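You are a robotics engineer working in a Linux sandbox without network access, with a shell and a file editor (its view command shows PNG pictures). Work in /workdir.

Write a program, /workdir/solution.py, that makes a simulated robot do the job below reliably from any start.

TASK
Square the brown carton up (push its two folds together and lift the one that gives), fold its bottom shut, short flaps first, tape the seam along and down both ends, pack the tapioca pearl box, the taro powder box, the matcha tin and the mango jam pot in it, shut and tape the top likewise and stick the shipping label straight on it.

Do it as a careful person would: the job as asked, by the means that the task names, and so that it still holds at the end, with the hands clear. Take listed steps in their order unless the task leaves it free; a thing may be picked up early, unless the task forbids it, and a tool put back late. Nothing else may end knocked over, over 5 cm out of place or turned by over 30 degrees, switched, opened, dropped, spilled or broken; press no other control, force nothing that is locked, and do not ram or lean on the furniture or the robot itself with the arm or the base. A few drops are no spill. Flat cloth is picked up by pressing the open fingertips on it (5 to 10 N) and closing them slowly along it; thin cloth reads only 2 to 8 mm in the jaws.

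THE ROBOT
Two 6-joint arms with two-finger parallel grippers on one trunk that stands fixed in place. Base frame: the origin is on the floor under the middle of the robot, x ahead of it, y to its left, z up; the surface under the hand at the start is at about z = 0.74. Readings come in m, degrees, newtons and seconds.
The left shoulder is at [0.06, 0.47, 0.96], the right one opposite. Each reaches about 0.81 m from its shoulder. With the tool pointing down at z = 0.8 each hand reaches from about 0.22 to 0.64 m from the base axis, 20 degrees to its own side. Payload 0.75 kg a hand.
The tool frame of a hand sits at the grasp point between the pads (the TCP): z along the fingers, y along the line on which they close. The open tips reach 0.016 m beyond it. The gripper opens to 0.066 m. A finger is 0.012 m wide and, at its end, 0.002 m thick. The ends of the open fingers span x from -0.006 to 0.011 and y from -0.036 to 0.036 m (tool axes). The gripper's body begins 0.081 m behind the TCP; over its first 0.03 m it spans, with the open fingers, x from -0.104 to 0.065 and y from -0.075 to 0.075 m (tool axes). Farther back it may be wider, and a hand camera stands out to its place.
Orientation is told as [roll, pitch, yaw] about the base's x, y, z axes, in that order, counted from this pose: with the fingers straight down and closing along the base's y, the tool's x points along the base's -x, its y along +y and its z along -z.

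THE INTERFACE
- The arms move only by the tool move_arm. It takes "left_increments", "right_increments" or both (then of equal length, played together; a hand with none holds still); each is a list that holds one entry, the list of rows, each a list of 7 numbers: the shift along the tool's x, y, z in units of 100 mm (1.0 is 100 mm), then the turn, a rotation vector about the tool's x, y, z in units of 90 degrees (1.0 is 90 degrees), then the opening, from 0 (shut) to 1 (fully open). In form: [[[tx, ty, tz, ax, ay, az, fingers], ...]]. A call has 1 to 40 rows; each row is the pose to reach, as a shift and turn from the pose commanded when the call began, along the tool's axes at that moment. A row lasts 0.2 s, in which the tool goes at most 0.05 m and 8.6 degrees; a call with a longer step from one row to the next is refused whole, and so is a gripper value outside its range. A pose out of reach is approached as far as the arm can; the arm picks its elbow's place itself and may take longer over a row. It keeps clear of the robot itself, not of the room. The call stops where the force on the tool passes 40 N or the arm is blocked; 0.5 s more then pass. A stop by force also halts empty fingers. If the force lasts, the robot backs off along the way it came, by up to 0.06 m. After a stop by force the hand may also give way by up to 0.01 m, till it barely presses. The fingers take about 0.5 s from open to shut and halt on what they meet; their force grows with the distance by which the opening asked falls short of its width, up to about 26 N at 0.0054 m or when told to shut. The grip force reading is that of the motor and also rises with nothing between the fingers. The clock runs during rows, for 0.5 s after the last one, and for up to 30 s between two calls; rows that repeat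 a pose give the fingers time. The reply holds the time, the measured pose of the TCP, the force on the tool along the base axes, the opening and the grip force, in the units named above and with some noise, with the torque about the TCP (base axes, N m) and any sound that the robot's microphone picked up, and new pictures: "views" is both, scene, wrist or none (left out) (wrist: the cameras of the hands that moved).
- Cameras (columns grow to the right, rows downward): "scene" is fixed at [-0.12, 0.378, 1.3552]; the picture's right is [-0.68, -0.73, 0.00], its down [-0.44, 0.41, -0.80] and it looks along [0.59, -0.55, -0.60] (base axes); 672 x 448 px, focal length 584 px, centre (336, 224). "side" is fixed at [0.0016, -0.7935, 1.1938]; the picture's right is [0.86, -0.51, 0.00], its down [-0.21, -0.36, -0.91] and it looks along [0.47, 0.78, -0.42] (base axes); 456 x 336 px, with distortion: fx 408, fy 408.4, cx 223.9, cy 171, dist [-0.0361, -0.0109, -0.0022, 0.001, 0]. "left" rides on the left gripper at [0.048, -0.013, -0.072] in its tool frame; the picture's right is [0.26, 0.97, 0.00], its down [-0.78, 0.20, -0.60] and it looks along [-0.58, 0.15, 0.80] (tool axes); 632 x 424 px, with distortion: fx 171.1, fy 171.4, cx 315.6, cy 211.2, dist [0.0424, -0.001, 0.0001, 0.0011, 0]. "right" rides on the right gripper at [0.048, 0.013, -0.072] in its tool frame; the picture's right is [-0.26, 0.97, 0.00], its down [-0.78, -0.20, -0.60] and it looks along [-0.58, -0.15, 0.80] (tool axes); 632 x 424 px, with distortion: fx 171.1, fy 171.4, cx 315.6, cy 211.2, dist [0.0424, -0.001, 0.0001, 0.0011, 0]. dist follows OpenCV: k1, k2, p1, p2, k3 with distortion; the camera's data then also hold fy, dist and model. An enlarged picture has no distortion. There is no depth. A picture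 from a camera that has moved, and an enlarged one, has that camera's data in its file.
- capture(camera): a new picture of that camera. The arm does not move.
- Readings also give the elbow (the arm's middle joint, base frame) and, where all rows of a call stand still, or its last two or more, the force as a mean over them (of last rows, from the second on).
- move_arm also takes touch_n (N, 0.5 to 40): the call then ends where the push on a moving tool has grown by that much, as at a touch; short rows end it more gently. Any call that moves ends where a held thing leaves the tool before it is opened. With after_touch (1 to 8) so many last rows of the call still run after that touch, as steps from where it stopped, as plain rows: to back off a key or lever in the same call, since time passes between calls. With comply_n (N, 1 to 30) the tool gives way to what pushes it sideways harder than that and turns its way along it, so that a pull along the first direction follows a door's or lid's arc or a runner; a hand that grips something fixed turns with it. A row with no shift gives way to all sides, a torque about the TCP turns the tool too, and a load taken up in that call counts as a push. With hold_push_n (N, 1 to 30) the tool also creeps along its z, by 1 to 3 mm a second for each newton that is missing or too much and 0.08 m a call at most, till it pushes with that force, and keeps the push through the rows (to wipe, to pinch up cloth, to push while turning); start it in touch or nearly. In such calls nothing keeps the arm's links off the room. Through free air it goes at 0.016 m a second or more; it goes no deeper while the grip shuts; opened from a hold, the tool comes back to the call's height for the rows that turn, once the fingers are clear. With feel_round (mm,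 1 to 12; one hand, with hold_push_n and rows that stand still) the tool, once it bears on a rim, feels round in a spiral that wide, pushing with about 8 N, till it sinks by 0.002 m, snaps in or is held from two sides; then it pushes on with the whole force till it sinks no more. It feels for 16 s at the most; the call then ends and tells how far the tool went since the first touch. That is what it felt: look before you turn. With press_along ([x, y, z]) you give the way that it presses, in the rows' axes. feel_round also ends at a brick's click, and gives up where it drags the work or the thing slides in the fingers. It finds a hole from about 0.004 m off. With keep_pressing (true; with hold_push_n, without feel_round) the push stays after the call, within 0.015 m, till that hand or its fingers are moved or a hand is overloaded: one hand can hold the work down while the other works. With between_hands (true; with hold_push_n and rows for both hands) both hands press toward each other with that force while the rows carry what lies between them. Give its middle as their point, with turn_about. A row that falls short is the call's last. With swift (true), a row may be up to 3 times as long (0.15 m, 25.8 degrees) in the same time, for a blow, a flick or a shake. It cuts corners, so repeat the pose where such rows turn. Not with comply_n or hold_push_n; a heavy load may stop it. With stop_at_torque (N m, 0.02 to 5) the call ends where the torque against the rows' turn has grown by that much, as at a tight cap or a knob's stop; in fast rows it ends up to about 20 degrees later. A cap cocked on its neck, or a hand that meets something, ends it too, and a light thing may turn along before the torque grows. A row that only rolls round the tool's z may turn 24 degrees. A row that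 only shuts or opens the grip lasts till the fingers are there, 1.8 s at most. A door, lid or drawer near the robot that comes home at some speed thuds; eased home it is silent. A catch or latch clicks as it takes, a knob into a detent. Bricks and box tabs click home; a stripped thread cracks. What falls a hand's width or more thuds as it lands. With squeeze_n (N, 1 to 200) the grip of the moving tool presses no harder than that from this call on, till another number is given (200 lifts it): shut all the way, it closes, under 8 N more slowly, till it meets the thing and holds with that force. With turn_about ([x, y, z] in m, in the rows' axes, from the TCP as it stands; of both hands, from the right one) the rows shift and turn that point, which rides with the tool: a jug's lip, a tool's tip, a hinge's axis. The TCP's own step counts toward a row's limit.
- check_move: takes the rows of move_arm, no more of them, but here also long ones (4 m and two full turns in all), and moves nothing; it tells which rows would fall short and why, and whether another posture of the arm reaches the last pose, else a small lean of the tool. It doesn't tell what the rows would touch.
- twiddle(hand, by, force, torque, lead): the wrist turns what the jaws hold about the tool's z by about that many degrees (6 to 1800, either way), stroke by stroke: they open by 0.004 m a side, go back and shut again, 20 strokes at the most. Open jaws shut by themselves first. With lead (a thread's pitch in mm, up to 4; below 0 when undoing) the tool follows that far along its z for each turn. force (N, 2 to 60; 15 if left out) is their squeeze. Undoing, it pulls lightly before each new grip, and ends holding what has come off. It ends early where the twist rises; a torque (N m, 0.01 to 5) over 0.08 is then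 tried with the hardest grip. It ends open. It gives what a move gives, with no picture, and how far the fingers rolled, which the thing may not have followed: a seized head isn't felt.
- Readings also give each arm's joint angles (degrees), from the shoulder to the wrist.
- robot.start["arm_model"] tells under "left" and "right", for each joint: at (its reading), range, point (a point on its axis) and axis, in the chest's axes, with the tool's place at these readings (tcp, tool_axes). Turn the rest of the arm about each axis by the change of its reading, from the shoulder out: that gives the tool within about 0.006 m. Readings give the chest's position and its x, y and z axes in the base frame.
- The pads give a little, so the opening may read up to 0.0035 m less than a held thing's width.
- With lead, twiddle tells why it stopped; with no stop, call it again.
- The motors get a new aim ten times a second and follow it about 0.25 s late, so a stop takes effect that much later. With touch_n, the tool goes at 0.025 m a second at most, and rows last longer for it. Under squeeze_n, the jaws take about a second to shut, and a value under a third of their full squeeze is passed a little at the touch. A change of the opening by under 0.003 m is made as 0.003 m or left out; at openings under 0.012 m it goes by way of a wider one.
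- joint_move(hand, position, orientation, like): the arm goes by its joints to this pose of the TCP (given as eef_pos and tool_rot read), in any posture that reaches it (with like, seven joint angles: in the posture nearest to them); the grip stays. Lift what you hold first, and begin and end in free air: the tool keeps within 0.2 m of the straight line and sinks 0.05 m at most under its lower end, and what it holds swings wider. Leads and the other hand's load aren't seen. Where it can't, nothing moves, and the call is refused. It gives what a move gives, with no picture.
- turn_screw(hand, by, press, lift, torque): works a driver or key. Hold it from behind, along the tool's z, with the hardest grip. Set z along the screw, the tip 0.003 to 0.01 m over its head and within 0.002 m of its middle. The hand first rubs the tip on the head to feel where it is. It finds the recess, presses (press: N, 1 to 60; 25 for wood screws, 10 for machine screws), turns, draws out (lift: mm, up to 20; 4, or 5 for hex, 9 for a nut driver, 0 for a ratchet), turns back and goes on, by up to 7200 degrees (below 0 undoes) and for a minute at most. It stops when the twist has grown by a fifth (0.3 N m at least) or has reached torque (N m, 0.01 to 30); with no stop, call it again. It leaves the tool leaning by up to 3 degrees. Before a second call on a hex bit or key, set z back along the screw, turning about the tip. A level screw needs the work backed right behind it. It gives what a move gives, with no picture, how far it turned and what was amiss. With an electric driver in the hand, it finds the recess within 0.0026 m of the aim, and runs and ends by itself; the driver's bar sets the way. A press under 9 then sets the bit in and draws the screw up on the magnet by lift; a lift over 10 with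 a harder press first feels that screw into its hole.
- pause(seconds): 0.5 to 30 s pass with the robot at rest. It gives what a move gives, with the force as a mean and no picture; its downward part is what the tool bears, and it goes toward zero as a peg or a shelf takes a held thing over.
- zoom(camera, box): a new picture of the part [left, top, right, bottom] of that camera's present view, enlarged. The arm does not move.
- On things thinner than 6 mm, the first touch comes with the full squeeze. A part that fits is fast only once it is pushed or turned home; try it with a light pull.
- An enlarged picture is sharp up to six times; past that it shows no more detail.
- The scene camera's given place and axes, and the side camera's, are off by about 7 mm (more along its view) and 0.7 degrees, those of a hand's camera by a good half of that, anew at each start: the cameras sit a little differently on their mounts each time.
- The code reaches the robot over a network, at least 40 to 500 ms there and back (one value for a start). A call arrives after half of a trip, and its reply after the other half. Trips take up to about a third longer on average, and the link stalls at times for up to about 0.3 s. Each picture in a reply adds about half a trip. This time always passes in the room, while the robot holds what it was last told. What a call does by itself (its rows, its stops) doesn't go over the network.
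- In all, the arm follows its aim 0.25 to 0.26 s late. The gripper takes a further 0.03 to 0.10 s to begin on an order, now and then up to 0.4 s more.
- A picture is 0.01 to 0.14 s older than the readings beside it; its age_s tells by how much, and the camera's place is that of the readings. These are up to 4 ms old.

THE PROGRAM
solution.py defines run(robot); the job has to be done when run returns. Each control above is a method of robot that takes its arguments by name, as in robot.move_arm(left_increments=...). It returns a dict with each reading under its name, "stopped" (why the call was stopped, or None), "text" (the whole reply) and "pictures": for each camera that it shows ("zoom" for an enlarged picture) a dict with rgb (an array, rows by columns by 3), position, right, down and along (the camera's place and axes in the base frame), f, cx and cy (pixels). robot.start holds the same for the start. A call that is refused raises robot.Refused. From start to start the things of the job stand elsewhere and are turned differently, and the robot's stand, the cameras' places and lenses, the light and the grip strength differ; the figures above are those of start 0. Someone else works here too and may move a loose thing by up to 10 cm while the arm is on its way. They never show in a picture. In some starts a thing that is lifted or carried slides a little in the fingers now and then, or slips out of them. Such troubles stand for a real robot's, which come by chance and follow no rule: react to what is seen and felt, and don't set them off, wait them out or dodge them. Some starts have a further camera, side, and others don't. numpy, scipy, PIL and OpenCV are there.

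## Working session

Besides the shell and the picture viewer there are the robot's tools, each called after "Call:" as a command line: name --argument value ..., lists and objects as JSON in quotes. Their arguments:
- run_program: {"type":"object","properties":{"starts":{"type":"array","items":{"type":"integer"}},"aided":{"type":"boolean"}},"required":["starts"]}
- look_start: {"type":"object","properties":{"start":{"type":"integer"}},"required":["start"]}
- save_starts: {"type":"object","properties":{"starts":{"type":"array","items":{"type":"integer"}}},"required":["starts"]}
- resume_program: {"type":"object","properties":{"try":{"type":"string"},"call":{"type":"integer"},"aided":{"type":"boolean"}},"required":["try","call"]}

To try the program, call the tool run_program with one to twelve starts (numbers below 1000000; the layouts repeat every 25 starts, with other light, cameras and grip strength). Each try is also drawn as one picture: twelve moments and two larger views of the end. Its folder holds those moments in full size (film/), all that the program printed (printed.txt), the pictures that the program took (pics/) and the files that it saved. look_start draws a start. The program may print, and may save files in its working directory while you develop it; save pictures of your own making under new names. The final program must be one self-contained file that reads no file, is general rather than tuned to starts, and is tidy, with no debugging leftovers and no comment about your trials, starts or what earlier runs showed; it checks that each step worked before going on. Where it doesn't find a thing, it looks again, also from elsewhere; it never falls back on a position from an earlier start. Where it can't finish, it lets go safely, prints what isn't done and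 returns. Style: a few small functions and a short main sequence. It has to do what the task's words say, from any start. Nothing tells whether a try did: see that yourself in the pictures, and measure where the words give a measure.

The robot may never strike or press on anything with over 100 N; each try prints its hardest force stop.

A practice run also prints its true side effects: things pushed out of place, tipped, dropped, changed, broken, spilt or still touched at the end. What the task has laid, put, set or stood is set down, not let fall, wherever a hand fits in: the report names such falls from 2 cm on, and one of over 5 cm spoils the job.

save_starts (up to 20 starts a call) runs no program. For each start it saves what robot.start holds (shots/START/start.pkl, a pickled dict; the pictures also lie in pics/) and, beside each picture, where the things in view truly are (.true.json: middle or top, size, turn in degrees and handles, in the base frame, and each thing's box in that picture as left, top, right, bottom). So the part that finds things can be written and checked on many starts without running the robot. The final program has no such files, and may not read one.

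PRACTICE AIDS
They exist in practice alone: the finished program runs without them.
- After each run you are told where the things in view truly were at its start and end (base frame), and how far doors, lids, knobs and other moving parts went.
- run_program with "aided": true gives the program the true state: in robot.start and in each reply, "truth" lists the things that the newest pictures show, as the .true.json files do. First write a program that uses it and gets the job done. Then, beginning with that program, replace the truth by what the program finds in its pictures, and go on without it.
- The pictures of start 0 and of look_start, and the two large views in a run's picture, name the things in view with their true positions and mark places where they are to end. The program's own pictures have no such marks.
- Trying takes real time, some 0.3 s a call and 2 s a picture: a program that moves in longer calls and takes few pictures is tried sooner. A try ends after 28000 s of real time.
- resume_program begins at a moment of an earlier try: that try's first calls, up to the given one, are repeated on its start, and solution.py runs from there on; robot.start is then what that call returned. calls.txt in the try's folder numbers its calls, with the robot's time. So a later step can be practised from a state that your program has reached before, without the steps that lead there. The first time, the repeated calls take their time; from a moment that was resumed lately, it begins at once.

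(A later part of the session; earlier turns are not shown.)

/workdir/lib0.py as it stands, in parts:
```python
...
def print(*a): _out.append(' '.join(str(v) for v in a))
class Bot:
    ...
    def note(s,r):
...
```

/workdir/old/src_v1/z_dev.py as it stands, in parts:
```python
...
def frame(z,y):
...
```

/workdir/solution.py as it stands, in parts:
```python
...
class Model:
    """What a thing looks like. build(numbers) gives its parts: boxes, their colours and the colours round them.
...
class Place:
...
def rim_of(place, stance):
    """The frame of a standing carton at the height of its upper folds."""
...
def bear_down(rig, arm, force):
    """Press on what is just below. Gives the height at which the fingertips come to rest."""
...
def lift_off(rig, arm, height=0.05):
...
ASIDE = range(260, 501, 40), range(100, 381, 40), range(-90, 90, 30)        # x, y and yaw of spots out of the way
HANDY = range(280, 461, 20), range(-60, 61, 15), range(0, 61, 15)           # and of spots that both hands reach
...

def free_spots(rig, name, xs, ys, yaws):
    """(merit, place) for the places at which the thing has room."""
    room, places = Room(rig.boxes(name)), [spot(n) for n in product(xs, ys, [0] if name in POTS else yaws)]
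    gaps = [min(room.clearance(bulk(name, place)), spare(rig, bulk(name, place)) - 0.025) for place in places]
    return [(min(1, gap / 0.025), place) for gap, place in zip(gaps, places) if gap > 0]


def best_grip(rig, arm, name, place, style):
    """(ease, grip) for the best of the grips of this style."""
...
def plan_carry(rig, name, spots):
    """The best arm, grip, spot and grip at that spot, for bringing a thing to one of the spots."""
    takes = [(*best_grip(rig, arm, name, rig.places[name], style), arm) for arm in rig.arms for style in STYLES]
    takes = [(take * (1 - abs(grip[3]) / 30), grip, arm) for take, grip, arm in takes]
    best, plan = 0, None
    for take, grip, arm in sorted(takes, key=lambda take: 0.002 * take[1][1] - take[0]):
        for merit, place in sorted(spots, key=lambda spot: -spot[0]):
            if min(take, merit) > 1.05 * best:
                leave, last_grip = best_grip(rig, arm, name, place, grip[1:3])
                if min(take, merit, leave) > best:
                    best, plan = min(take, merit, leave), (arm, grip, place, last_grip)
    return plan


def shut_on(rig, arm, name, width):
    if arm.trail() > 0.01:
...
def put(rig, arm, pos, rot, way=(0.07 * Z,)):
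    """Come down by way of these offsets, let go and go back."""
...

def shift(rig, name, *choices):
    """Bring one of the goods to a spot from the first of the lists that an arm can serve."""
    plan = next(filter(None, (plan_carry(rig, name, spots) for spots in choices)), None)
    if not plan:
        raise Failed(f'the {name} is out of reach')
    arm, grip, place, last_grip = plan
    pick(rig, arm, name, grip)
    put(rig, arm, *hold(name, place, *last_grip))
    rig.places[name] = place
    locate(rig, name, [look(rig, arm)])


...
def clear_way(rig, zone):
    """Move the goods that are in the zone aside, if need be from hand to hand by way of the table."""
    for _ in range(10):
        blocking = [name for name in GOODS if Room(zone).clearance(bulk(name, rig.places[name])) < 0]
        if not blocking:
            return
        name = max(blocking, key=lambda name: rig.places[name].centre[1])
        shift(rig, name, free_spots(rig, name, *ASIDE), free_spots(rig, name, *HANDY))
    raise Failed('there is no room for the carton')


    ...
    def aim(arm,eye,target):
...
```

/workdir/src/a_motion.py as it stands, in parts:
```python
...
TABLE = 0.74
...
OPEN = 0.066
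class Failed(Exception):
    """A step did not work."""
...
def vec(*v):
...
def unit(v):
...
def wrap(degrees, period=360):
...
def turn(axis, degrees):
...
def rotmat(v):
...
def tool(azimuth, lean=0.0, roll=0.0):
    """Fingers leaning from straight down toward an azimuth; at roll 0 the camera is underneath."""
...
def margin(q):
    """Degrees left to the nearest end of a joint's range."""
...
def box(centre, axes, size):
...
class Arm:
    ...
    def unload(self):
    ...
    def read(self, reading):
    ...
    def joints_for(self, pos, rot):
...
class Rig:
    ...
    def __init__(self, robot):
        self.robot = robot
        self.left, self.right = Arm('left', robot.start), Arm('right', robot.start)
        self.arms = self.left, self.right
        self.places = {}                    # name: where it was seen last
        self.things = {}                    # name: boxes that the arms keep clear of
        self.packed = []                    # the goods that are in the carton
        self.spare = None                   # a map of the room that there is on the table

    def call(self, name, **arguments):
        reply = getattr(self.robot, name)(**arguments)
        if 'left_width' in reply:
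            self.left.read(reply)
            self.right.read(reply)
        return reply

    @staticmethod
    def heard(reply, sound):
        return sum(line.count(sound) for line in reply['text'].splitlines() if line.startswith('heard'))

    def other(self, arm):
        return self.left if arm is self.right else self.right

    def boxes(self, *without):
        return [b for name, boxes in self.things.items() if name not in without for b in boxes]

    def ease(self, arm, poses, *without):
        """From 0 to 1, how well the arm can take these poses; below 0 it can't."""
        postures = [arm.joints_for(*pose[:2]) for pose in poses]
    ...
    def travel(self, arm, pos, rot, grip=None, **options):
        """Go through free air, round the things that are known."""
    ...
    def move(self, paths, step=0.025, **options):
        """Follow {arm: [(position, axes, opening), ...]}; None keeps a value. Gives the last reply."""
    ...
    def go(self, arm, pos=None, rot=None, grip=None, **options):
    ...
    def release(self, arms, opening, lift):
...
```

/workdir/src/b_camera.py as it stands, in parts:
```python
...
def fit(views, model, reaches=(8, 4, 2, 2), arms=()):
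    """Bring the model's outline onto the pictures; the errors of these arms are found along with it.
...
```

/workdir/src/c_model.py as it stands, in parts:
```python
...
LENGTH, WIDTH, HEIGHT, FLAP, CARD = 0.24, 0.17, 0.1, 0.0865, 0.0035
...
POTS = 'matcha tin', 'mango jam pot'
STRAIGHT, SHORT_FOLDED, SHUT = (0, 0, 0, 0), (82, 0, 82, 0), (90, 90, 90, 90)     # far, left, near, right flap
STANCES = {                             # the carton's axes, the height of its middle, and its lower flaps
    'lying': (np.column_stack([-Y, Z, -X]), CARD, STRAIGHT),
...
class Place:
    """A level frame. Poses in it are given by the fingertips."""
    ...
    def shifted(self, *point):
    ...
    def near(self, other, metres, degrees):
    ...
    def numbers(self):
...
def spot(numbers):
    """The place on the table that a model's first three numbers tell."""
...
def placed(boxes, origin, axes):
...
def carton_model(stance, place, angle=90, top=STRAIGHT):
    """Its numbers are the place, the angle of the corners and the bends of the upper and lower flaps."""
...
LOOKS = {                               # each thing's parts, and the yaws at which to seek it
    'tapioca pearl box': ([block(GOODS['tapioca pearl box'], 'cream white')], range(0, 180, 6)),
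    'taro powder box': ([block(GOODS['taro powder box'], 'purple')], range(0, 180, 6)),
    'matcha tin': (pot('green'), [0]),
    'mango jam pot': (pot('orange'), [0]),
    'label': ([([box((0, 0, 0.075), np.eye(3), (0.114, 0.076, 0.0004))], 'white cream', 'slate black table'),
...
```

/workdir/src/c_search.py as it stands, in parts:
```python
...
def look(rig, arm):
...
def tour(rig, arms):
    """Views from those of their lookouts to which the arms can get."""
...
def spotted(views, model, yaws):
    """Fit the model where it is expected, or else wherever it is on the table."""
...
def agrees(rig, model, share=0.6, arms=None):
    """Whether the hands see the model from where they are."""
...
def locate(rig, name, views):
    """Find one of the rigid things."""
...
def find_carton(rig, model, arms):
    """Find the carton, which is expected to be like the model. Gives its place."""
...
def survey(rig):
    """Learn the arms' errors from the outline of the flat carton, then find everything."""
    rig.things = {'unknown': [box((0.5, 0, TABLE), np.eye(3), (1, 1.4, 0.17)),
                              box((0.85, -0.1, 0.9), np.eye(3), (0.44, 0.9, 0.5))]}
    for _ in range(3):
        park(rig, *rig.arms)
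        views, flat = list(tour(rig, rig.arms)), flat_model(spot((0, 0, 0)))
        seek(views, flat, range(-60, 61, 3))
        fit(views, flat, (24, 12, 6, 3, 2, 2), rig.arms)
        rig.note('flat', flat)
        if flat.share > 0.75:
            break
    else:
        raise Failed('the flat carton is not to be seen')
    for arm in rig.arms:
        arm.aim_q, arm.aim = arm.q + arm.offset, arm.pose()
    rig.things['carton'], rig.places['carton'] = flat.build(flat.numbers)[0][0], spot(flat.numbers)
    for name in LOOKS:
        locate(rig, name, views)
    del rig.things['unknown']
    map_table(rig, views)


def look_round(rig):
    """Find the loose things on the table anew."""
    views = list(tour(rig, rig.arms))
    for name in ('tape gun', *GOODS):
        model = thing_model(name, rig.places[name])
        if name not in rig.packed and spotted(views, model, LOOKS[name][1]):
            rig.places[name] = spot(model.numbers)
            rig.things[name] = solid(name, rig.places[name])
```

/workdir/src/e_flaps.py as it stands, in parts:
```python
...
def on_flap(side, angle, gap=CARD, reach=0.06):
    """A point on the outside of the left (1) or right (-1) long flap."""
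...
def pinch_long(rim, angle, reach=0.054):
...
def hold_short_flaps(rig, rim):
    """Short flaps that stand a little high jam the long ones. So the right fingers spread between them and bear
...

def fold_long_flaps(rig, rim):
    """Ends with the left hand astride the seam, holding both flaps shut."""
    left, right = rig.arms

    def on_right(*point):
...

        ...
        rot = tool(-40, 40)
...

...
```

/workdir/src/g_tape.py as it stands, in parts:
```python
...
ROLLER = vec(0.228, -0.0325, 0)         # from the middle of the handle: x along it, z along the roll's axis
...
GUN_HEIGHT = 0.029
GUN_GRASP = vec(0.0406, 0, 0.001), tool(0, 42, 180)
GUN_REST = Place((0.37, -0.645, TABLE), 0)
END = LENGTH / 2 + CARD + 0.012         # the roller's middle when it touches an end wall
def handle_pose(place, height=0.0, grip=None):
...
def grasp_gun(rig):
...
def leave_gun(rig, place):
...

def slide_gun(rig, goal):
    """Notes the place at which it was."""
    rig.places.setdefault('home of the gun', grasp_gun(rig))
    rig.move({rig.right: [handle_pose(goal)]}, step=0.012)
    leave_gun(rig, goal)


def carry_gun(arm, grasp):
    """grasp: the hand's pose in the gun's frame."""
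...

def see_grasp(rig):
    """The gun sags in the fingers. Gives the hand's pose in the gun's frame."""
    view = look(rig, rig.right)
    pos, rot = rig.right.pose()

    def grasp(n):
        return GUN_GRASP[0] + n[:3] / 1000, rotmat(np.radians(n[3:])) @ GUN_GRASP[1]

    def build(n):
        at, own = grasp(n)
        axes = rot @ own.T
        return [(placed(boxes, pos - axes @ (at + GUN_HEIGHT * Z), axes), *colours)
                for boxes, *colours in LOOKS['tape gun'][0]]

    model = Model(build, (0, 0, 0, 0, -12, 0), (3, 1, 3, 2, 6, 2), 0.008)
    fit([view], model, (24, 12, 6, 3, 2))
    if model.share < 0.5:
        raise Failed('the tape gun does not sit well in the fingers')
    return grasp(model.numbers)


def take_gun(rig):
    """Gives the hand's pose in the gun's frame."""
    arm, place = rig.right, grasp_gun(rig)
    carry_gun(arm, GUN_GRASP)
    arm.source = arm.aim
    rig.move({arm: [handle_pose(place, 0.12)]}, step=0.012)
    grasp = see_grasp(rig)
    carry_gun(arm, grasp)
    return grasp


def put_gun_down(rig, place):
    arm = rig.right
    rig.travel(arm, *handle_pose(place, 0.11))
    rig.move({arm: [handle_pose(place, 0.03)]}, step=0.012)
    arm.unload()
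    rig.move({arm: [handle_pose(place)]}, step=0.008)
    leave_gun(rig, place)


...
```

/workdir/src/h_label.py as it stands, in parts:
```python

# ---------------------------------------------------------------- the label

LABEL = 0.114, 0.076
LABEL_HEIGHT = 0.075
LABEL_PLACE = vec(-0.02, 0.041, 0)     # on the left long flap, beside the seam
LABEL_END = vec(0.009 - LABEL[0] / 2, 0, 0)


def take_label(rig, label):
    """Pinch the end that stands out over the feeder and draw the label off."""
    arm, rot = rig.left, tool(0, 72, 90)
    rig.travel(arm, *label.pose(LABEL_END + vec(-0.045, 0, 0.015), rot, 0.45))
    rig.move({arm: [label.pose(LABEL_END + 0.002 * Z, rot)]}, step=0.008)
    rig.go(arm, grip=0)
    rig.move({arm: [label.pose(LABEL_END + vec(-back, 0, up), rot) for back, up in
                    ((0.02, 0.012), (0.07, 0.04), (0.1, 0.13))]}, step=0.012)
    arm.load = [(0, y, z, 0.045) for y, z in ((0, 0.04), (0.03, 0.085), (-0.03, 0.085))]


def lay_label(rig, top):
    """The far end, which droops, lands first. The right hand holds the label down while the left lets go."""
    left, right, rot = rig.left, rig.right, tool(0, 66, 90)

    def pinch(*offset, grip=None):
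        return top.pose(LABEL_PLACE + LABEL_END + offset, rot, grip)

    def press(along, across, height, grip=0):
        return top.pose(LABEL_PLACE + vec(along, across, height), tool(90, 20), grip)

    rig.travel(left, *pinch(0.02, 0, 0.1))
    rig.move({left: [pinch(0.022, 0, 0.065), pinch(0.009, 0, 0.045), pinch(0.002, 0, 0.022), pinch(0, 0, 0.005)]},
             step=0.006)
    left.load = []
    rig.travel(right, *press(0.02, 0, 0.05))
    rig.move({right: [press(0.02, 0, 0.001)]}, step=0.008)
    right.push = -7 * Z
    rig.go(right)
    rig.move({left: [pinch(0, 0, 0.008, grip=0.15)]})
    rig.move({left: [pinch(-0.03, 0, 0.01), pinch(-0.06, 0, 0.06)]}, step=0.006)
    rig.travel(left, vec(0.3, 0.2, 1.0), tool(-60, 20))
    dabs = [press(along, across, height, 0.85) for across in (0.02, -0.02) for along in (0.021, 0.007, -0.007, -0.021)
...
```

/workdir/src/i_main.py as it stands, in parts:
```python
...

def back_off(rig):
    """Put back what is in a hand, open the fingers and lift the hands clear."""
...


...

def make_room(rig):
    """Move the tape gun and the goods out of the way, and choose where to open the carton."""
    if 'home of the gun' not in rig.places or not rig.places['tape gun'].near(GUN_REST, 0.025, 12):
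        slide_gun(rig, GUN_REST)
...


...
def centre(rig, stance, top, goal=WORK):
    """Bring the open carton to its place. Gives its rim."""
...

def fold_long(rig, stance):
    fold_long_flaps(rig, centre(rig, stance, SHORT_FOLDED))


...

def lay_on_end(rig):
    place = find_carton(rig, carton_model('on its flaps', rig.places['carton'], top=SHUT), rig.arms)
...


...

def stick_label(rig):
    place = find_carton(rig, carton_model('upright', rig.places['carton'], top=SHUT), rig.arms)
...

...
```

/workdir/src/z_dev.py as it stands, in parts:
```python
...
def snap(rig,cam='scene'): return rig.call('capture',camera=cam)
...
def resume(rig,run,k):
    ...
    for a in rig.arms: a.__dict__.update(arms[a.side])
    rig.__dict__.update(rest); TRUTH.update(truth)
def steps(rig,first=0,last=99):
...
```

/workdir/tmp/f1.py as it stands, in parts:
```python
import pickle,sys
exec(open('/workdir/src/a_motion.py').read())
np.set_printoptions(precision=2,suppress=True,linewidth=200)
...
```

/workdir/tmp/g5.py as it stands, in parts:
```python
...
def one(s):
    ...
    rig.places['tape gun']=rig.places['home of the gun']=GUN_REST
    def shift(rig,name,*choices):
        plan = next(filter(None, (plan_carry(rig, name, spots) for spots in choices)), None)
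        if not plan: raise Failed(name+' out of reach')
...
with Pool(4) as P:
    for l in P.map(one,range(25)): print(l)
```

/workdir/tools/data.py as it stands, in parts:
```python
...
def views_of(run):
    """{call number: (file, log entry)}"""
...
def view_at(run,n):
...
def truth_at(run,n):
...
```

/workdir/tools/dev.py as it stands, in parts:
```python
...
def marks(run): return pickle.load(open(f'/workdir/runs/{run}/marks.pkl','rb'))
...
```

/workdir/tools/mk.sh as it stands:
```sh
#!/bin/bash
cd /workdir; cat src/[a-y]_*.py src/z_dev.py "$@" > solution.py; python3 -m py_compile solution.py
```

View /workdir/tmp/m1.png

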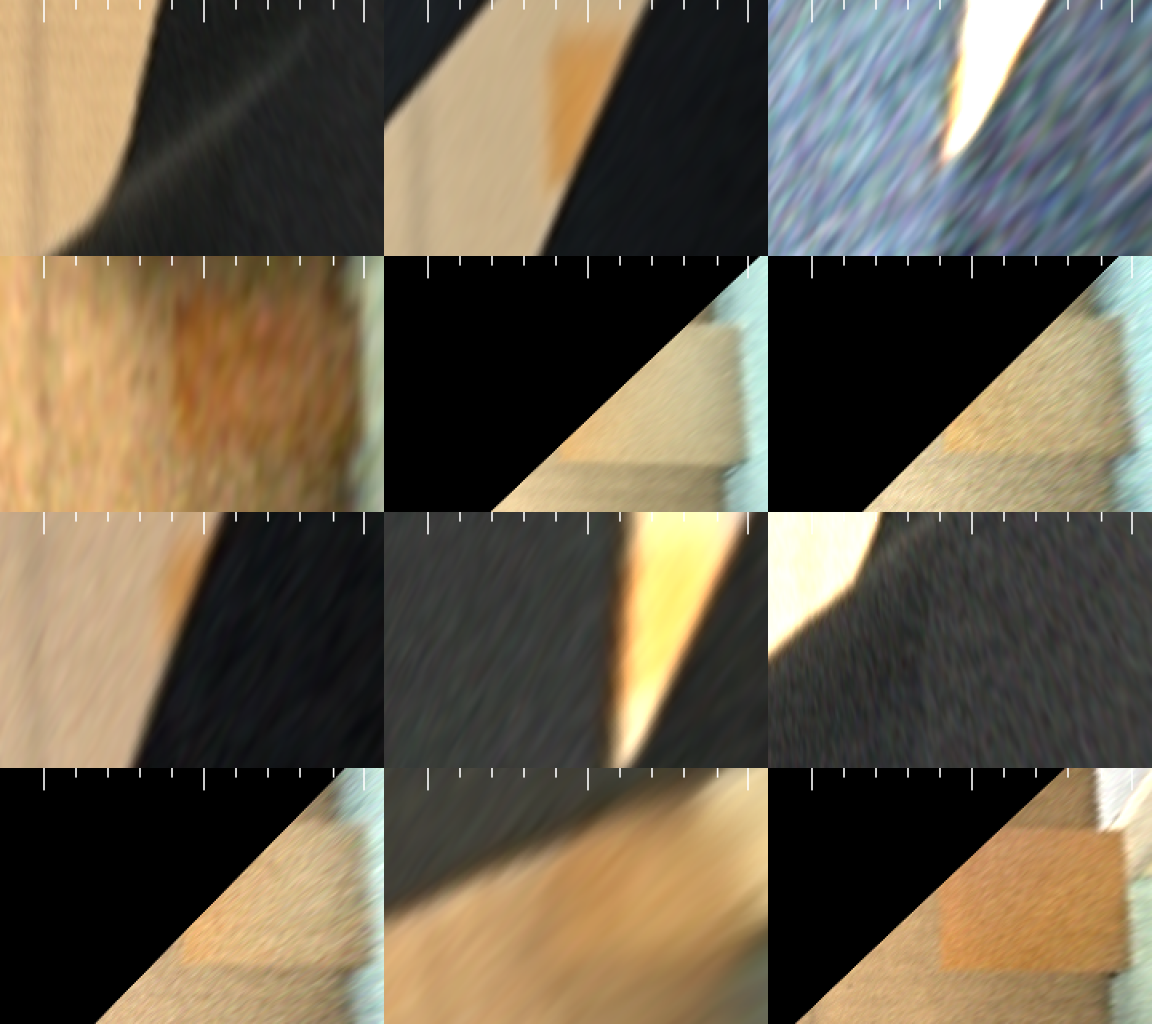

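```bash
cd /workdir && cat > tmp/fb.py <<'E'
exec(open('/workdir/tools/data.py').read())
import os
for run in('096_start0','098_start17','098_start1','098_start0','098_start2'):
    V=views_of(run); ns=sorted(V); M={k:n for k,n,_ in marks(run)}
    for a,b in zip(ns,ns[1:]):
        if b==a+2 and V[a][1]['args']['camera']=='left' and V[b][1]['args']['camera']=='right':
            k=max(k for k in M if M[k]<=a)
            if k not in(6,7,8,12,13,14): continue
            T=truth_at(run,b); side='bottom' if k<10 else 'top'; st='on its flaps' if k<10 else 'upright'
            c=(vec(*T['brown carton']['centre'])+vec(*T['back wall']['centre']))/2; yaw=wrap(T['brown carton']['yaw']+30,180)-30
            vs=[view_at(run,a),view_at(run,b)]; pl=Place((c[0],c[1],TABLE),yaw)
            m0=carton_model(st,pl,top=SHORT_FOLDED); ok=spotted(vs,m0,range(-60,0,3)); pl=spot(m0.numbers); out=[]
            for l,r in((0,0),(25,0),(25,45),(50,50),(90,90)):
                m=carton_model(st,pl,top=(85,l,85,r)); fit(vs,m,(16,8,4,2,2)); out.append(f'{m.share:.2f}({m.numbers[5]:.0f},{m.numbers[7]:.0f})')
            print(run,b,k,round(T[f'front {side} flap']['now']),round(T[f'back {side} flap']['now']),ok,'%.2f'%m0.share,(m0.numbers[:3]-[c[0]*1e3,c[1]*1e3,yaw]).round(),*out)
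E
python3 tmp/fb.py
```

```text
096_start0 186 6 -1 1 True 0.96 [-4.  4. -0.] 0.96(0,0) 0.96(25,0) 0.95(25,45) 0.92(50,50) 0.83(90,90)
096_start0 264 8 90 90 True 0.92 [-5.  2.  1.] 0.92(0,0) 0.94(25,0) 0.94(25,45) 0.94(50,50) 0.94(90,90)
096_start0 501 12 0 -1 True 0.92 [-4.  3. -0.] 0.92(3,0) 0.76(24,0) 0.69(24,45) 0.65(50,50) 0.71(90,90)
096_start0 569 12 27 1 True 0.85 [-5.  4. -1.] 0.85(0,3) 0.86(29,3) 0.80(28,45) 0.73(51,50) 0.70(90,90)
096_start0 626 12 31 -1 True 0.68 [-5.  4. -1.] 0.68(-0,0) 0.80(33,1) 0.71(33,42) 0.59(46,50) 0.66(90,90)
098_start17 187 6 -1 1 True 0.90 [5. 4. 0.] 0.94(0,0) 0.93(25,0) 0.93(25,45) 0.90(50,50) 0.83(90,90)
098_start1 187 6 -1 0 True 0.96 [-1.  1. -1.] 0.96(-2,-2) 0.94(25,-2) 0.93(25,45) 0.92(48,50) 0.88(90,90)
098_start1 265 8 90 90 True 0.90 [-3. -0. -1.] 0.90(0,0) 0.87(25,0) 0.89(25,45) 0.93(59,50) 0.94(90,90)
098_start1 541 12 0 0 True 0.93 [-2. -0. -2.] 0.93(3,-1) 0.78(24,-2) 0.70(24,45) 0.68(50,50) 0.69(93,90)
098_start1 686 14 53 42 True 0.68 [-2.  0. -1.] 0.69(0,0) 0.63(25,0) 0.68(25,43) 0.90(53,45) 0.81(89,90)
098_start1 746 14 53 52 True 0.74 [-1. -1. -1.] 0.74(0,0) 0.65(25,0) 0.68(25,49) 0.91(53,53) 0.83(90,90)
098_start1 806 14 53 52 True 0.76 [-1. -0. -1.] 0.76(0,0) 0.66(25,0) 0.69(25,52) 0.90(54,53) 0.83(91,90)
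098_start0 277 6 -1 1 True 0.98 [-5.  4.  0.] 0.98(0,0) 0.98(25,0) 0.98(25,45) 0.94(50,50) 0.87(90,90)
098_start0 355 8 90 90 True 0.96 [-6.  3. -0.] 0.96(0,0) 0.98(25,0) 0.97(25,45) 0.96(50,50) 0.96(90,90)
098_start0 693 12 -1 0 True 0.95 [-4.  3. -1.] 0.95(2,-1) 0.76(24,-1) 0.68(24,45) 0.70(50,50) 0.70(92,90)
098_start2 187 6 -1 0 True 0.96 [10.  4.  0.] 0.96(0,-2) 0.94(25,-2) 0.90(25,45) 0.84(50,50) 0.76(90,90)
098_start2 265 8 90 90 True 0.87 [ 7.  4. -1.] 0.87(0,0) 0.85(25,0) 0.90(25,45) 0.96(61,50) 0.95(90,90)
098_start2 502 12 0 0 True 0.96 [ 9.  3. -1.] 0.96(2,-2) 0.96(4,-2) 0.87(4,45) 0.64(50,50) 0.70(92,90)
098_start2 574 14 90 90 True 0.63 [ 8.  3. -2.] 0.63(0,-4) 0.61(25,-4) 0.60(25,45) 0.85(51,50) 0.88(90,90)
```

```bash
cd /workdir && cp -r src old/src_v3 && python3 - <<'E'
p='src/a_motion.py'; s=open(p).read()
s=s.replace('''        self.packed = []                    # the goods that are in the carton
''','''        self.packed = []                    # the goods that are in the carton
        self.creased = set()                # the carton's stances in which its long flaps have been bent
''')
s=s.replace('''    @staticmethod
    def heard(reply, sound):
        return sum(line.count(sound) for line in reply['text'].splitlines() if line.startswith('heard'))

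''','')
open(p,'w').write(s)

p='src/e_flaps.py'; s=open(p).read()
a=s.index('def fold_long_flaps')
s=s[:a]+'''def fold_long_flaps(rig, rim, pinched):
    """The left hand may have its flap pinched. It ends astride the seam, holding both flaps shut."""
    left, right = rig.arms

    def on_right(*point):
        return rim.pose(on_flap(-1, *point) - 0.01 * X, tool(90, 25), 1)

    def astride(angle, gap=CARD, height=0.0):
        rot = tool(-40, 40)
        return rim.pose(on_flap(1, angle, gap) + vec(-0.055, 0, height) - OPEN / 2 * rot[:, 1], rot, 1)

    rig.travel(right, *on_right(0, 0.03))
    rig.move({right: [on_right(0)]}, step=0.008)
    for angle, other in ((20, 52), (40, 52), (55, 45), (75, 35), (88, 30)):
        right.push = rim.axes @ turn(X, -angle) @ Y * (7.5 if pinched else angle / 12)
        left.push = -right.push * (X + Y) * pinched
        rig.move({left: [pinch_long(rim, other) if pinched else (None, None, None)], right: [on_right(angle)]},
                 step=0.008)
    left.push, right.push = 0 * Z, -14 * Z
    rig.move({left: [(None, None, None)], right: [on_right(90)]})
    rig.release([left], 0.6, 0.07)
    rig.travel(left, *astride(30, 0.02, 0.05))
    rig.move({left: [astride(30, 0.02)]}, step=0.012)
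    for angle in (40, 55, 70, 80, 90):
        left.push = rim.axes @ turn(X, angle) @ Y * -6
        rig.move({left: [astride(angle)]}, step=0.01)
    right.push = 0 * Z
    height = bear_down(rig, left, 18) + TABLE - rim.centre[2] - CARD
    rig.note('astride', round(height * 1e3, 1))
    if abs(height) > 0.012:
        raise Failed('the long flaps are not shut')
    rig.move({right: [on_right(90, 0.05, 0.01)]})
'''
open(p,'w').write(s)

p='src/f_goods.py'; s=open(p).read()
s=s.replace('''    for take, grip, arm in sorted(takes, key=lambda take: 0.002 * take[1][1] - take[0]):
        for merit, place in sorted(spots, key=lambda spot: -spot[0]):
            if min(take, merit) > 1.05 * best:
                leave, last_grip = best_grip(rig, arm, name, place, grip[1:3])
                if min(take, merit, leave) > best:
                    best, plan = min(take, merit, leave), (arm, grip, place, last_grip)
    return plan
''','''    for take, grip, arm in sorted(takes, key=lambda take: 0.002 * take[1][1] - take[0]):
        for merit, place in sorted(spots, key=lambda spot: -spot[0]):
            if take * merit > 1.1 * best:
                leave, last_grip = best_grip(rig, arm, name, place, grip[1:3])
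                if take * min(merit, leave) > best:
                    best, plan = take * min(merit, leave), (arm, grip, place, last_grip)
    if not plan:
        raise Failed(f'the {name} is out of reach')
    return plan
''')
s=s.replace("for take, grip, arm in takes]","for take, grip, arm in takes if take > 0]")
s=s.replace('''def free_spots(rig, name, xs, ys, yaws):''','''def free_spots(rig, name, xs, ys, yaws, merit=1.0):''')
s=s.replace("[(min(1, gap / 0.025), place)","[(min(merit, gap / 0.025), place)")
s=s.replace('''def shift(rig, name, *choices):
    """Bring one of the goods to a spot from the first of the lists that an arm can serve."""
    plan = next(filter(None, (plan_carry(rig, name, spots) for spots in choices)), None)
    if not plan:
        raise Failed(f'the {name} is out of reach')
    arm, grip, place, last_grip = plan
''','''def shift(rig, name, spots):
    arm, grip, place, last_grip = plan_carry(rig, name, spots)
''')
s=s.replace("free_spots(rig, name, *ASIDE), free_spots(rig, name, *HANDY))","free_spots(rig, name, *ASIDE) + free_spots(rig, name, *HANDY, 0.2))")
open(p,'w').write(s)

p='src/g_tape.py'; s=open(p).read()
a=s.index('def see_grasp')
s=s[:a]+'''def see_grasp(rig):
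    """The gun sags in the fingers. Gives the hand's pose in the gun's frame."""
    view = look(rig, rig.right)
    pos, rot = rig.right.pose()

    def grasp(n):
        return GUN_GRASP[0] + n[:3] / 1000, rotmat(np.radians(n[3:])) @ GUN_GRASP[1]

    def build(n):
        at, own = grasp(n)
        axes = rot @ own.T
        return [(placed(boxes, pos - axes @ (at + GUN_HEIGHT * Z), axes), *colours)
                for boxes, *colours in LOOKS['tape gun'][0]]

    model = Model(build, (-3, 0, -1, 0, -7, -1), (3, 1, 3, 1, 7, 1), 0.008)
    fit([view], model, (24, 12, 6, 3, 2))
    rig.note('grasp', model)
    if model.share < 0.3:
        raise Failed('the tape gun does not sit well in the fingers')
    carry_gun(rig.right, grasp(model.numbers))
    return grasp(model.numbers)


def gun_pose(top, grasp, along, height, slope):
    """The roller is at this point of the seam; at slope 90 the handle stands straight over it."""
    axes = top.axes @ turn(Y, slope) @ turn(X, 90)
    return top.at(along, 0, height) + axes @ (grasp[0] - ROLLER), axes @ grasp[1], None


def take_gun(rig, top):
    """Bring it to the carton's far end."""
    arm, place = rig.right, grasp_gun(rig)
    carry_gun(arm, GUN_GRASP)
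    arm.source = arm.aim
    rig.move({arm: [handle_pose(place, 0.12)]}, step=0.012)
    rig.travel(arm, *gun_pose(top, see_grasp(rig), END + 0.025, 0.05, 100))


def put_gun_down(rig, place):
    arm = rig.right
    if not arm.load:
        return slide_gun(rig, place)
    rig.travel(arm, *handle_pose(place, 0.11))
    rig.move({arm: [handle_pose(place, 0.03)]}, step=0.012)
    arm.unload()
    rig.move({arm: [handle_pose(place)]}, step=0.008)
    leave_gun(rig, place)


def hold_aside(rig, top):
    """The left hand leaves the seam and bears on the carton next to it."""
    left, rot = rig.left, tool(-65, 65)
    left.push = 0 * Z
    rig.move({left: [(left.aim[0] + top.axes @ vec(0, aside, 0.03), None, None) for aside in (0, 0.1)]})
    rig.move({left: [top.pose(vec(0, 0.064, height), rot) for height in (0.02, 0)]}, step=0.015)
    bear_down(rig, left, 18)


def lay_tape(rig, top, force):
    """One strip from the far wall over the top and down the near wall. Gives whether it is whole: tape that
    sticks is heard to rip off the roll every few centimetres, and a strip that ends is heard to snap."""
    arm, grasp = rig.right, see_grasp(rig)
    steep = next((slope for slope in range(135, 110, -3)
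                  if margin(arm.joints_for(*gun_pose(top, grasp, END + 0.012, -0.035, slope)[:2])) > 12), 110)

    def roll(points, push, step=0.008):
        arm.push = top.axes @ push
        reply = rig.move({arm: [gun_pose(top, grasp, along, height, min(slope, steep))
                                for along, height, slope in points]}, step=step)
        return ''.join(line for line in reply['text'].splitlines() if line.startswith('heard'))

    def stuck(sounds, rips):
        return sounds.count('rip') >= rips and 'snap' not in sounds

    def far_wall():
        roll([(END + 0.025, 0.05, 100), (END + 0.025, -0.02, 120), (END + 0.012, -0.035, 135)], 0 * X, 0.025)
        roll([(END - 0.002, -0.034, 135)], (1 - force) * X, 0.004)
        return 'rip' in roll([(END - 0.002, 0, 135)], Z - force * X)

    def far_half():
        return stuck(roll([(END - 0.001, 0.01, 130), (END - 0.008, 0.018, 125), (END - 0.018, 0.017, 120)], Z - 2 * X)
                     + roll([(END - 0.02, 0.012, 120)], -2 * X - 6 * Z)
                     + roll([(0.07, 0.012, 100), (0.01, 0.012, 85)], -1.5 * X - 6 * Z), 3)

    def near_half():
        hold_aside(rig, top)
        return stuck(roll([(-0.06, 0.012, 65), (-0.105, 0.012, 45), (-0.125, 0.012, 35)], -0.5 * X - 5 * Z)
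                     + roll([(-0.142, 0.008, 30)], -Z) + roll([(-0.142, -0.006, 30), (-0.13, -0.006, 30)], 0 * X)
                     + roll([(0.008 - END, -0.006, 30)], 5 * X), 3)

    def near_wall():
        for push in (5, 6.5, 8):
            roll([(0.008 - END, -0.006, 30)], push * X)
            if 'rip' in roll([(0.008 - END, -0.039, 30)], push * X - Z):
                return True
        return False

    whole = far_wall() and far_half() and near_half() and near_wall()
    along, height, _ = top.axes.T @ (arm.aim[0] + arm.aim[1] @ arm.point - top.centre)
    if along < -LENGTH / 2:
        roll([(-END - 0.025, height, 40)], 0 * X)
        roll([(-END - 0.04, 0.05, 45), (-END - 0.025, 0.12, 58)], 0 * X, 0.015)
    else:
        roll([(along + 0.02, 0.05, 100)], 0 * X)
    return whole
'''
s=s.replace('''def slide_gun(rig, goal):
    """Notes the place at which it was."""
    rig.places.setdefault('home of the gun', grasp_gun(rig))
''','''def slide_gun(rig, goal):
    grasp_gun(rig)
''')
open(p,'w').write(s)

p='src/c_search.py'; s=open(p).read()
s=s.replace('''def look_round(rig):
    """Find the loose things on the table anew."""
    views = list(tour(rig, rig.arms))
''','''def look_round(rig, arms):
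    """Find the loose things on the table anew."""
    views = list(tour(rig, arms))
''')
s=s.replace('''    del rig.things['unknown']
''','''    del rig.things['unknown']
    rig.places['home of the gun'] = rig.places['tape gun']
''')
open(p,'w').write(s)

p='src/h_label.py'; s=open(p).read()
s='''

# ---------------------------------------------------------------- the label

LABEL = 0.114, 0.076
LABEL_HEIGHT = 0.075
LABEL_END = vec(0.009 - LABEL[0] / 2, 0, 0)
PEEL = (-0.045, 0, 0.015), (0, 0, 0.002), (-0.02, 0, 0.012), (-0.07, 0, 0.04), (-0.1, 0, 0.13)
LAY = ((0.02, 0, 0.1), (0.022, 0, 0.065), (0.009, 0, 0.045), (0.002, 0, 0.022), (0, 0, 0.005),
       (0, 0, 0.008), (-0.03, 0, 0.01), (-0.06, 0, 0.06))


def label_poses(label, offsets, azimuth, lean):
    """The left hand's poses at the label's near end."""
    return [label.pose(LABEL_END + offset, tool(azimuth, lean, 90)) for offset in offsets]


def label_model(place):
    def build(n):
        at = spot(n)
        return [([box((*at.centre[:2], place.centre[2]), at.axes, (*LABEL, 0.0004))], 'white cream', 'card orange table')]
    return Model(build, place.numbers(), (20, 20, 10), 0.008)


def take_label(rig, poses):
    """Pinch the end that stands out over the feeder and draw the label off."""
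    arm = rig.left
    rig.travel(arm, *poses[0][:2], 0.45)
    rig.move({arm: poses[1:2]}, step=0.008)
    rig.go(arm, grip=0)
    rig.move({arm: poses[2:]}, step=0.012)
    arm.load = [(0, y, z, 0.045) for y, z in ((0, 0.04), (0.03, 0.085), (-0.03, 0.085))]


def lay_label(rig, goal, poses):
    """The far end, which droops, lands first. The right hand holds the label down while the left lets go."""
    left, right = rig.arms

    def press(along, across, height, grip=0):
        return goal.pose(vec(along, across, height), tool(90, 20), grip)

    rig.travel(left, *poses[0])
    rig.move({left: poses[1:5]}, step=0.006)
    left.load = []
    rig.travel(right, *press(0.02, 0, 0.05))
    rig.move({right: [press(0.02, 0, 0.001)]}, step=0.008)
    bear_down(rig, right, 7)
    rig.go(left, poses[5][0], grip=0.15)
    rig.move({left: poses[6:]}, step=0.006)
    rig.travel(left, vec(0.3, 0.2, 1.0), tool(-60, 20))
    dabs = [press(along, across, height, 0.85) for across in (0.02, -0.02) for along in (0.021, 0.007, -0.007, -0.021)
            for height in (0.025, 0, -0.001, 0, 0.025)]
    rig.move({right: [press(0.02, 0, 0.025)] + dabs}, step=0.012)
    right.push = 0 * Z
    rig.go(right, right.aim[0] + 0.1 * Z)
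'''
open(p,'w').write(s)

p='src/i_main.py'; s=open(p).read()
a=s.index('def back_off'); b=s.index('def make_room')
s=s[:a]+'''def back_off(rig, arms):
    """Put back what is in a hand, open the fingers and lift the hands clear."""
    for arm in arms:
        arm.push = 0 * Z
    for arm in arms[::-1]:
        with suppress(Failed, rig.robot.Refused):
            if arm.source and arm.width > 0.015:
                put(rig, arm, *arm.source, way=[0.1 * Z])
        arm.unload()
        pos, rot = arm.pose()
        clear = pos + 0.06 * unit(Z - rot[:, 2])
        for goal in (pos, clear, vec(*clear[:2], max(clear[2], 0.97))):
            with suppress(Failed, rig.robot.Refused):
                rig.go(arm, goal, grip=min(1, arm.width / OPEN + 0.2) if goal is pos else None, step=0.015)


def attempt(rig, step, *arguments, arms=None):
    """If the step fails, these arms (or both) back off and look round, and it is tried again."""
    for tries_left in (2, 1, 0):
        try:
            return step(rig, *arguments)
        except (Failed, rig.robot.Refused) as trouble:
            rig.note('RETRY', trouble)
            back_off(rig, arms or rig.arms)
            if not tries_left:
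                raise
            if rig.spare is not None:
                look_round(rig, arms or rig.arms)


'''+s[b:]
s=s.replace("if 'home of the gun' not in rig.places or not rig.places['tape gun'].near(GUN_REST, 0.025, 12):","if not rig.places['tape gun'].near(GUN_REST, 0.025, 12):")
a=s.index('def fold_long('); b=s.index('def lay_on_end')
s=s[:a]+'''def seal(rig, stance):
    """Fold the long flaps and tape them; the right hand ends with the gun."""
    fresh = stance not in rig.creased
    if fresh:
        rim = centre(rig, stance, SHORT_FOLDED)
        hold_short_flaps(rig, rim)
        rig.creased.add(stance)
    else:
        rim = rim_of(find_carton(rig, carton_model(stance, rig.places['carton'], top=AJAR), rig.arms), stance)
    fold_long_flaps(rig, rim, fresh)
    place = find_carton(rig, carton_model(stance, rig.places['carton'], top=SHUT), [rig.right])
    top = rim_of(place, stance).shifted(0, 0, CARD)
    attempt(rig, take_gun, top, arms=[rig.right])
    if not any(lay_tape(rig, top, force) for force in (4.5, 6, 7)):
        raise Failed('the tape does not stick')
    lift_off(rig, rig.left, 0.06)


def rest_gun(rig):
    put_gun_down(rig, GUN_REST)


def return_gun(rig):
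    put_gun_down(rig, rig.places['home of the gun'])


'''+s[b:]
a=s.index('def stick_label')
s=s[:a]+'''def label_place(rig):
    """On the left long flap, beside the seam."""
    place = find_carton(rig, carton_model('upright', rig.places['carton'], top=SHUT), rig.arms)
    return rim_of(place, 'upright').shifted(0, 0.041, CARD)


def stick_label(rig):
    goal = label_place(rig)
    label = locate(rig, 'label', [look(rig, rig.left)]).shifted(0, 0, LABEL_HEIGHT)
    azimuth = max(range(-20, 21, 4), key=lambda azimuth: min(
        margin(rig.left.joints_for(*pose[:2])) - abs(azimuth) / 4
        for pose in label_poses(label, PEEL, azimuth, 72) + label_poses(goal, LAY, azimuth, 66)))
    rig.note('azimuth', azimuth)
    take_label(rig, label_poses(label, PEEL, azimuth, 72))
    lay_label(rig, goal, label_poses(goal, LAY, azimuth, 66))
    goal = label_place(rig)
    model = label_model(goal)
    if not agrees(rig, model, 0.5) or not spot(model.numbers).near(spot(goal.numbers()), 0.03, 6):
        raise Failed('the label is not straight on the carton')


STEPS = [(survey,), (make_room,), (open_carton,), (stand_sleeve,), (square_up,),
         (fold_short, 'on its flaps'), (seal, 'on its flaps'), (rest_gun,),
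         (lay_on_end,), (stand_carton,), (pack_goods,),
         (fold_short, 'upright'), (seal, 'upright'), (return_gun,), (stick_label,)]
'''
open(p,'w').write(s)
p='src/c_model.py'; s=open(p).read()
s=s.replace('''STRAIGHT, SHORT_FOLDED, SHUT = (0, 0, 0, 0), (82, 0, 82, 0), (90, 90, 90, 90)     # far, left, near, right flap
''','''STRAIGHT, SHORT_FOLDED = (0, 0, 0, 0), (82, 0, 82, 0)       # the bends of the far, left, near and right flap
AJAR, SHUT = (88, 50, 88, 50), (90, 90, 90, 90)
''')
open(p,'w').write(s)
p='src/z_dev.py'; s=open(p).read()
s=s.replace("    rig.__dict__.update(rest); TRUTH.update(truth)","    rig.__dict__.update(rest); TRUTH.update(truth)")
open(p,'w').write(s)
E
sed -i 's/def shift(rig,name,\*choices):/def shift(rig,name,spots):/; s/plan = next(filter(None, (plan_carry(rig, name, spots) for spots in choices)), None)/plan=plan_carry(rig,name,spots)/; s/P.map(one,range(25))/P.map(one,(2,4,8,12,15,24))/' tmp/g5.py; time python3 tmp/g5.py; tools/mk.sh exp/all.py; python3 -m pyflakes solution.py 2>/dev/null | head
```

```text
2 || tapL:0.8>(320,15) 0.9 tarL-21:0.4>(320,15) 0.9 matL:0.9>(320,15) 0.9 manL:1.0>(320,15) 0.9
4 tarR21:0.2>(280,0) tarL13:1.0>(340,260) || tapL:0.9>(300,30) 0.8 tarL:0.8>(320,15) 0.9 matL:1.0>(320,15) 0.9 manL:1.0>(320,15) 0.9
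8 tapL:0.7>(300,260) matR:0.3>(300,140) || tapL:0.5>(420,-15) 0.5 0.5 matL:1.0>(320,15) 0.9 manL:1.0>(320,15) 0.9
12 tapL:1.0>(340,220) tarL13:0.5>(340,340) || tapL:0.8>(320,15) 0.9 tarL:0.7>(320,15) 0.9 matL:1.0>(320,15) 0.9 manL:1.0>(320,15) 0.9
15 tarL:1.0>(340,260) matR:0.3>(420,100) || tapL:0.8>(340,15) 0.8 tarL:0.8>(320,15) 0.9 matL:1.0>(320,15) 0.9 manL:1.0>(320,15) 0.9
24 tapL:0.9>(340,100) manR:0.3>(300,180) || tapL:0.7>(340,15) 0.7 tarL:0.7>(340,15) 0.7 matL:0.9>(320,15) 0.9 manL:1.0>(320,15) 0.9
real	0m39.607s
user	1m15.198s
sys	0m0.097s
```

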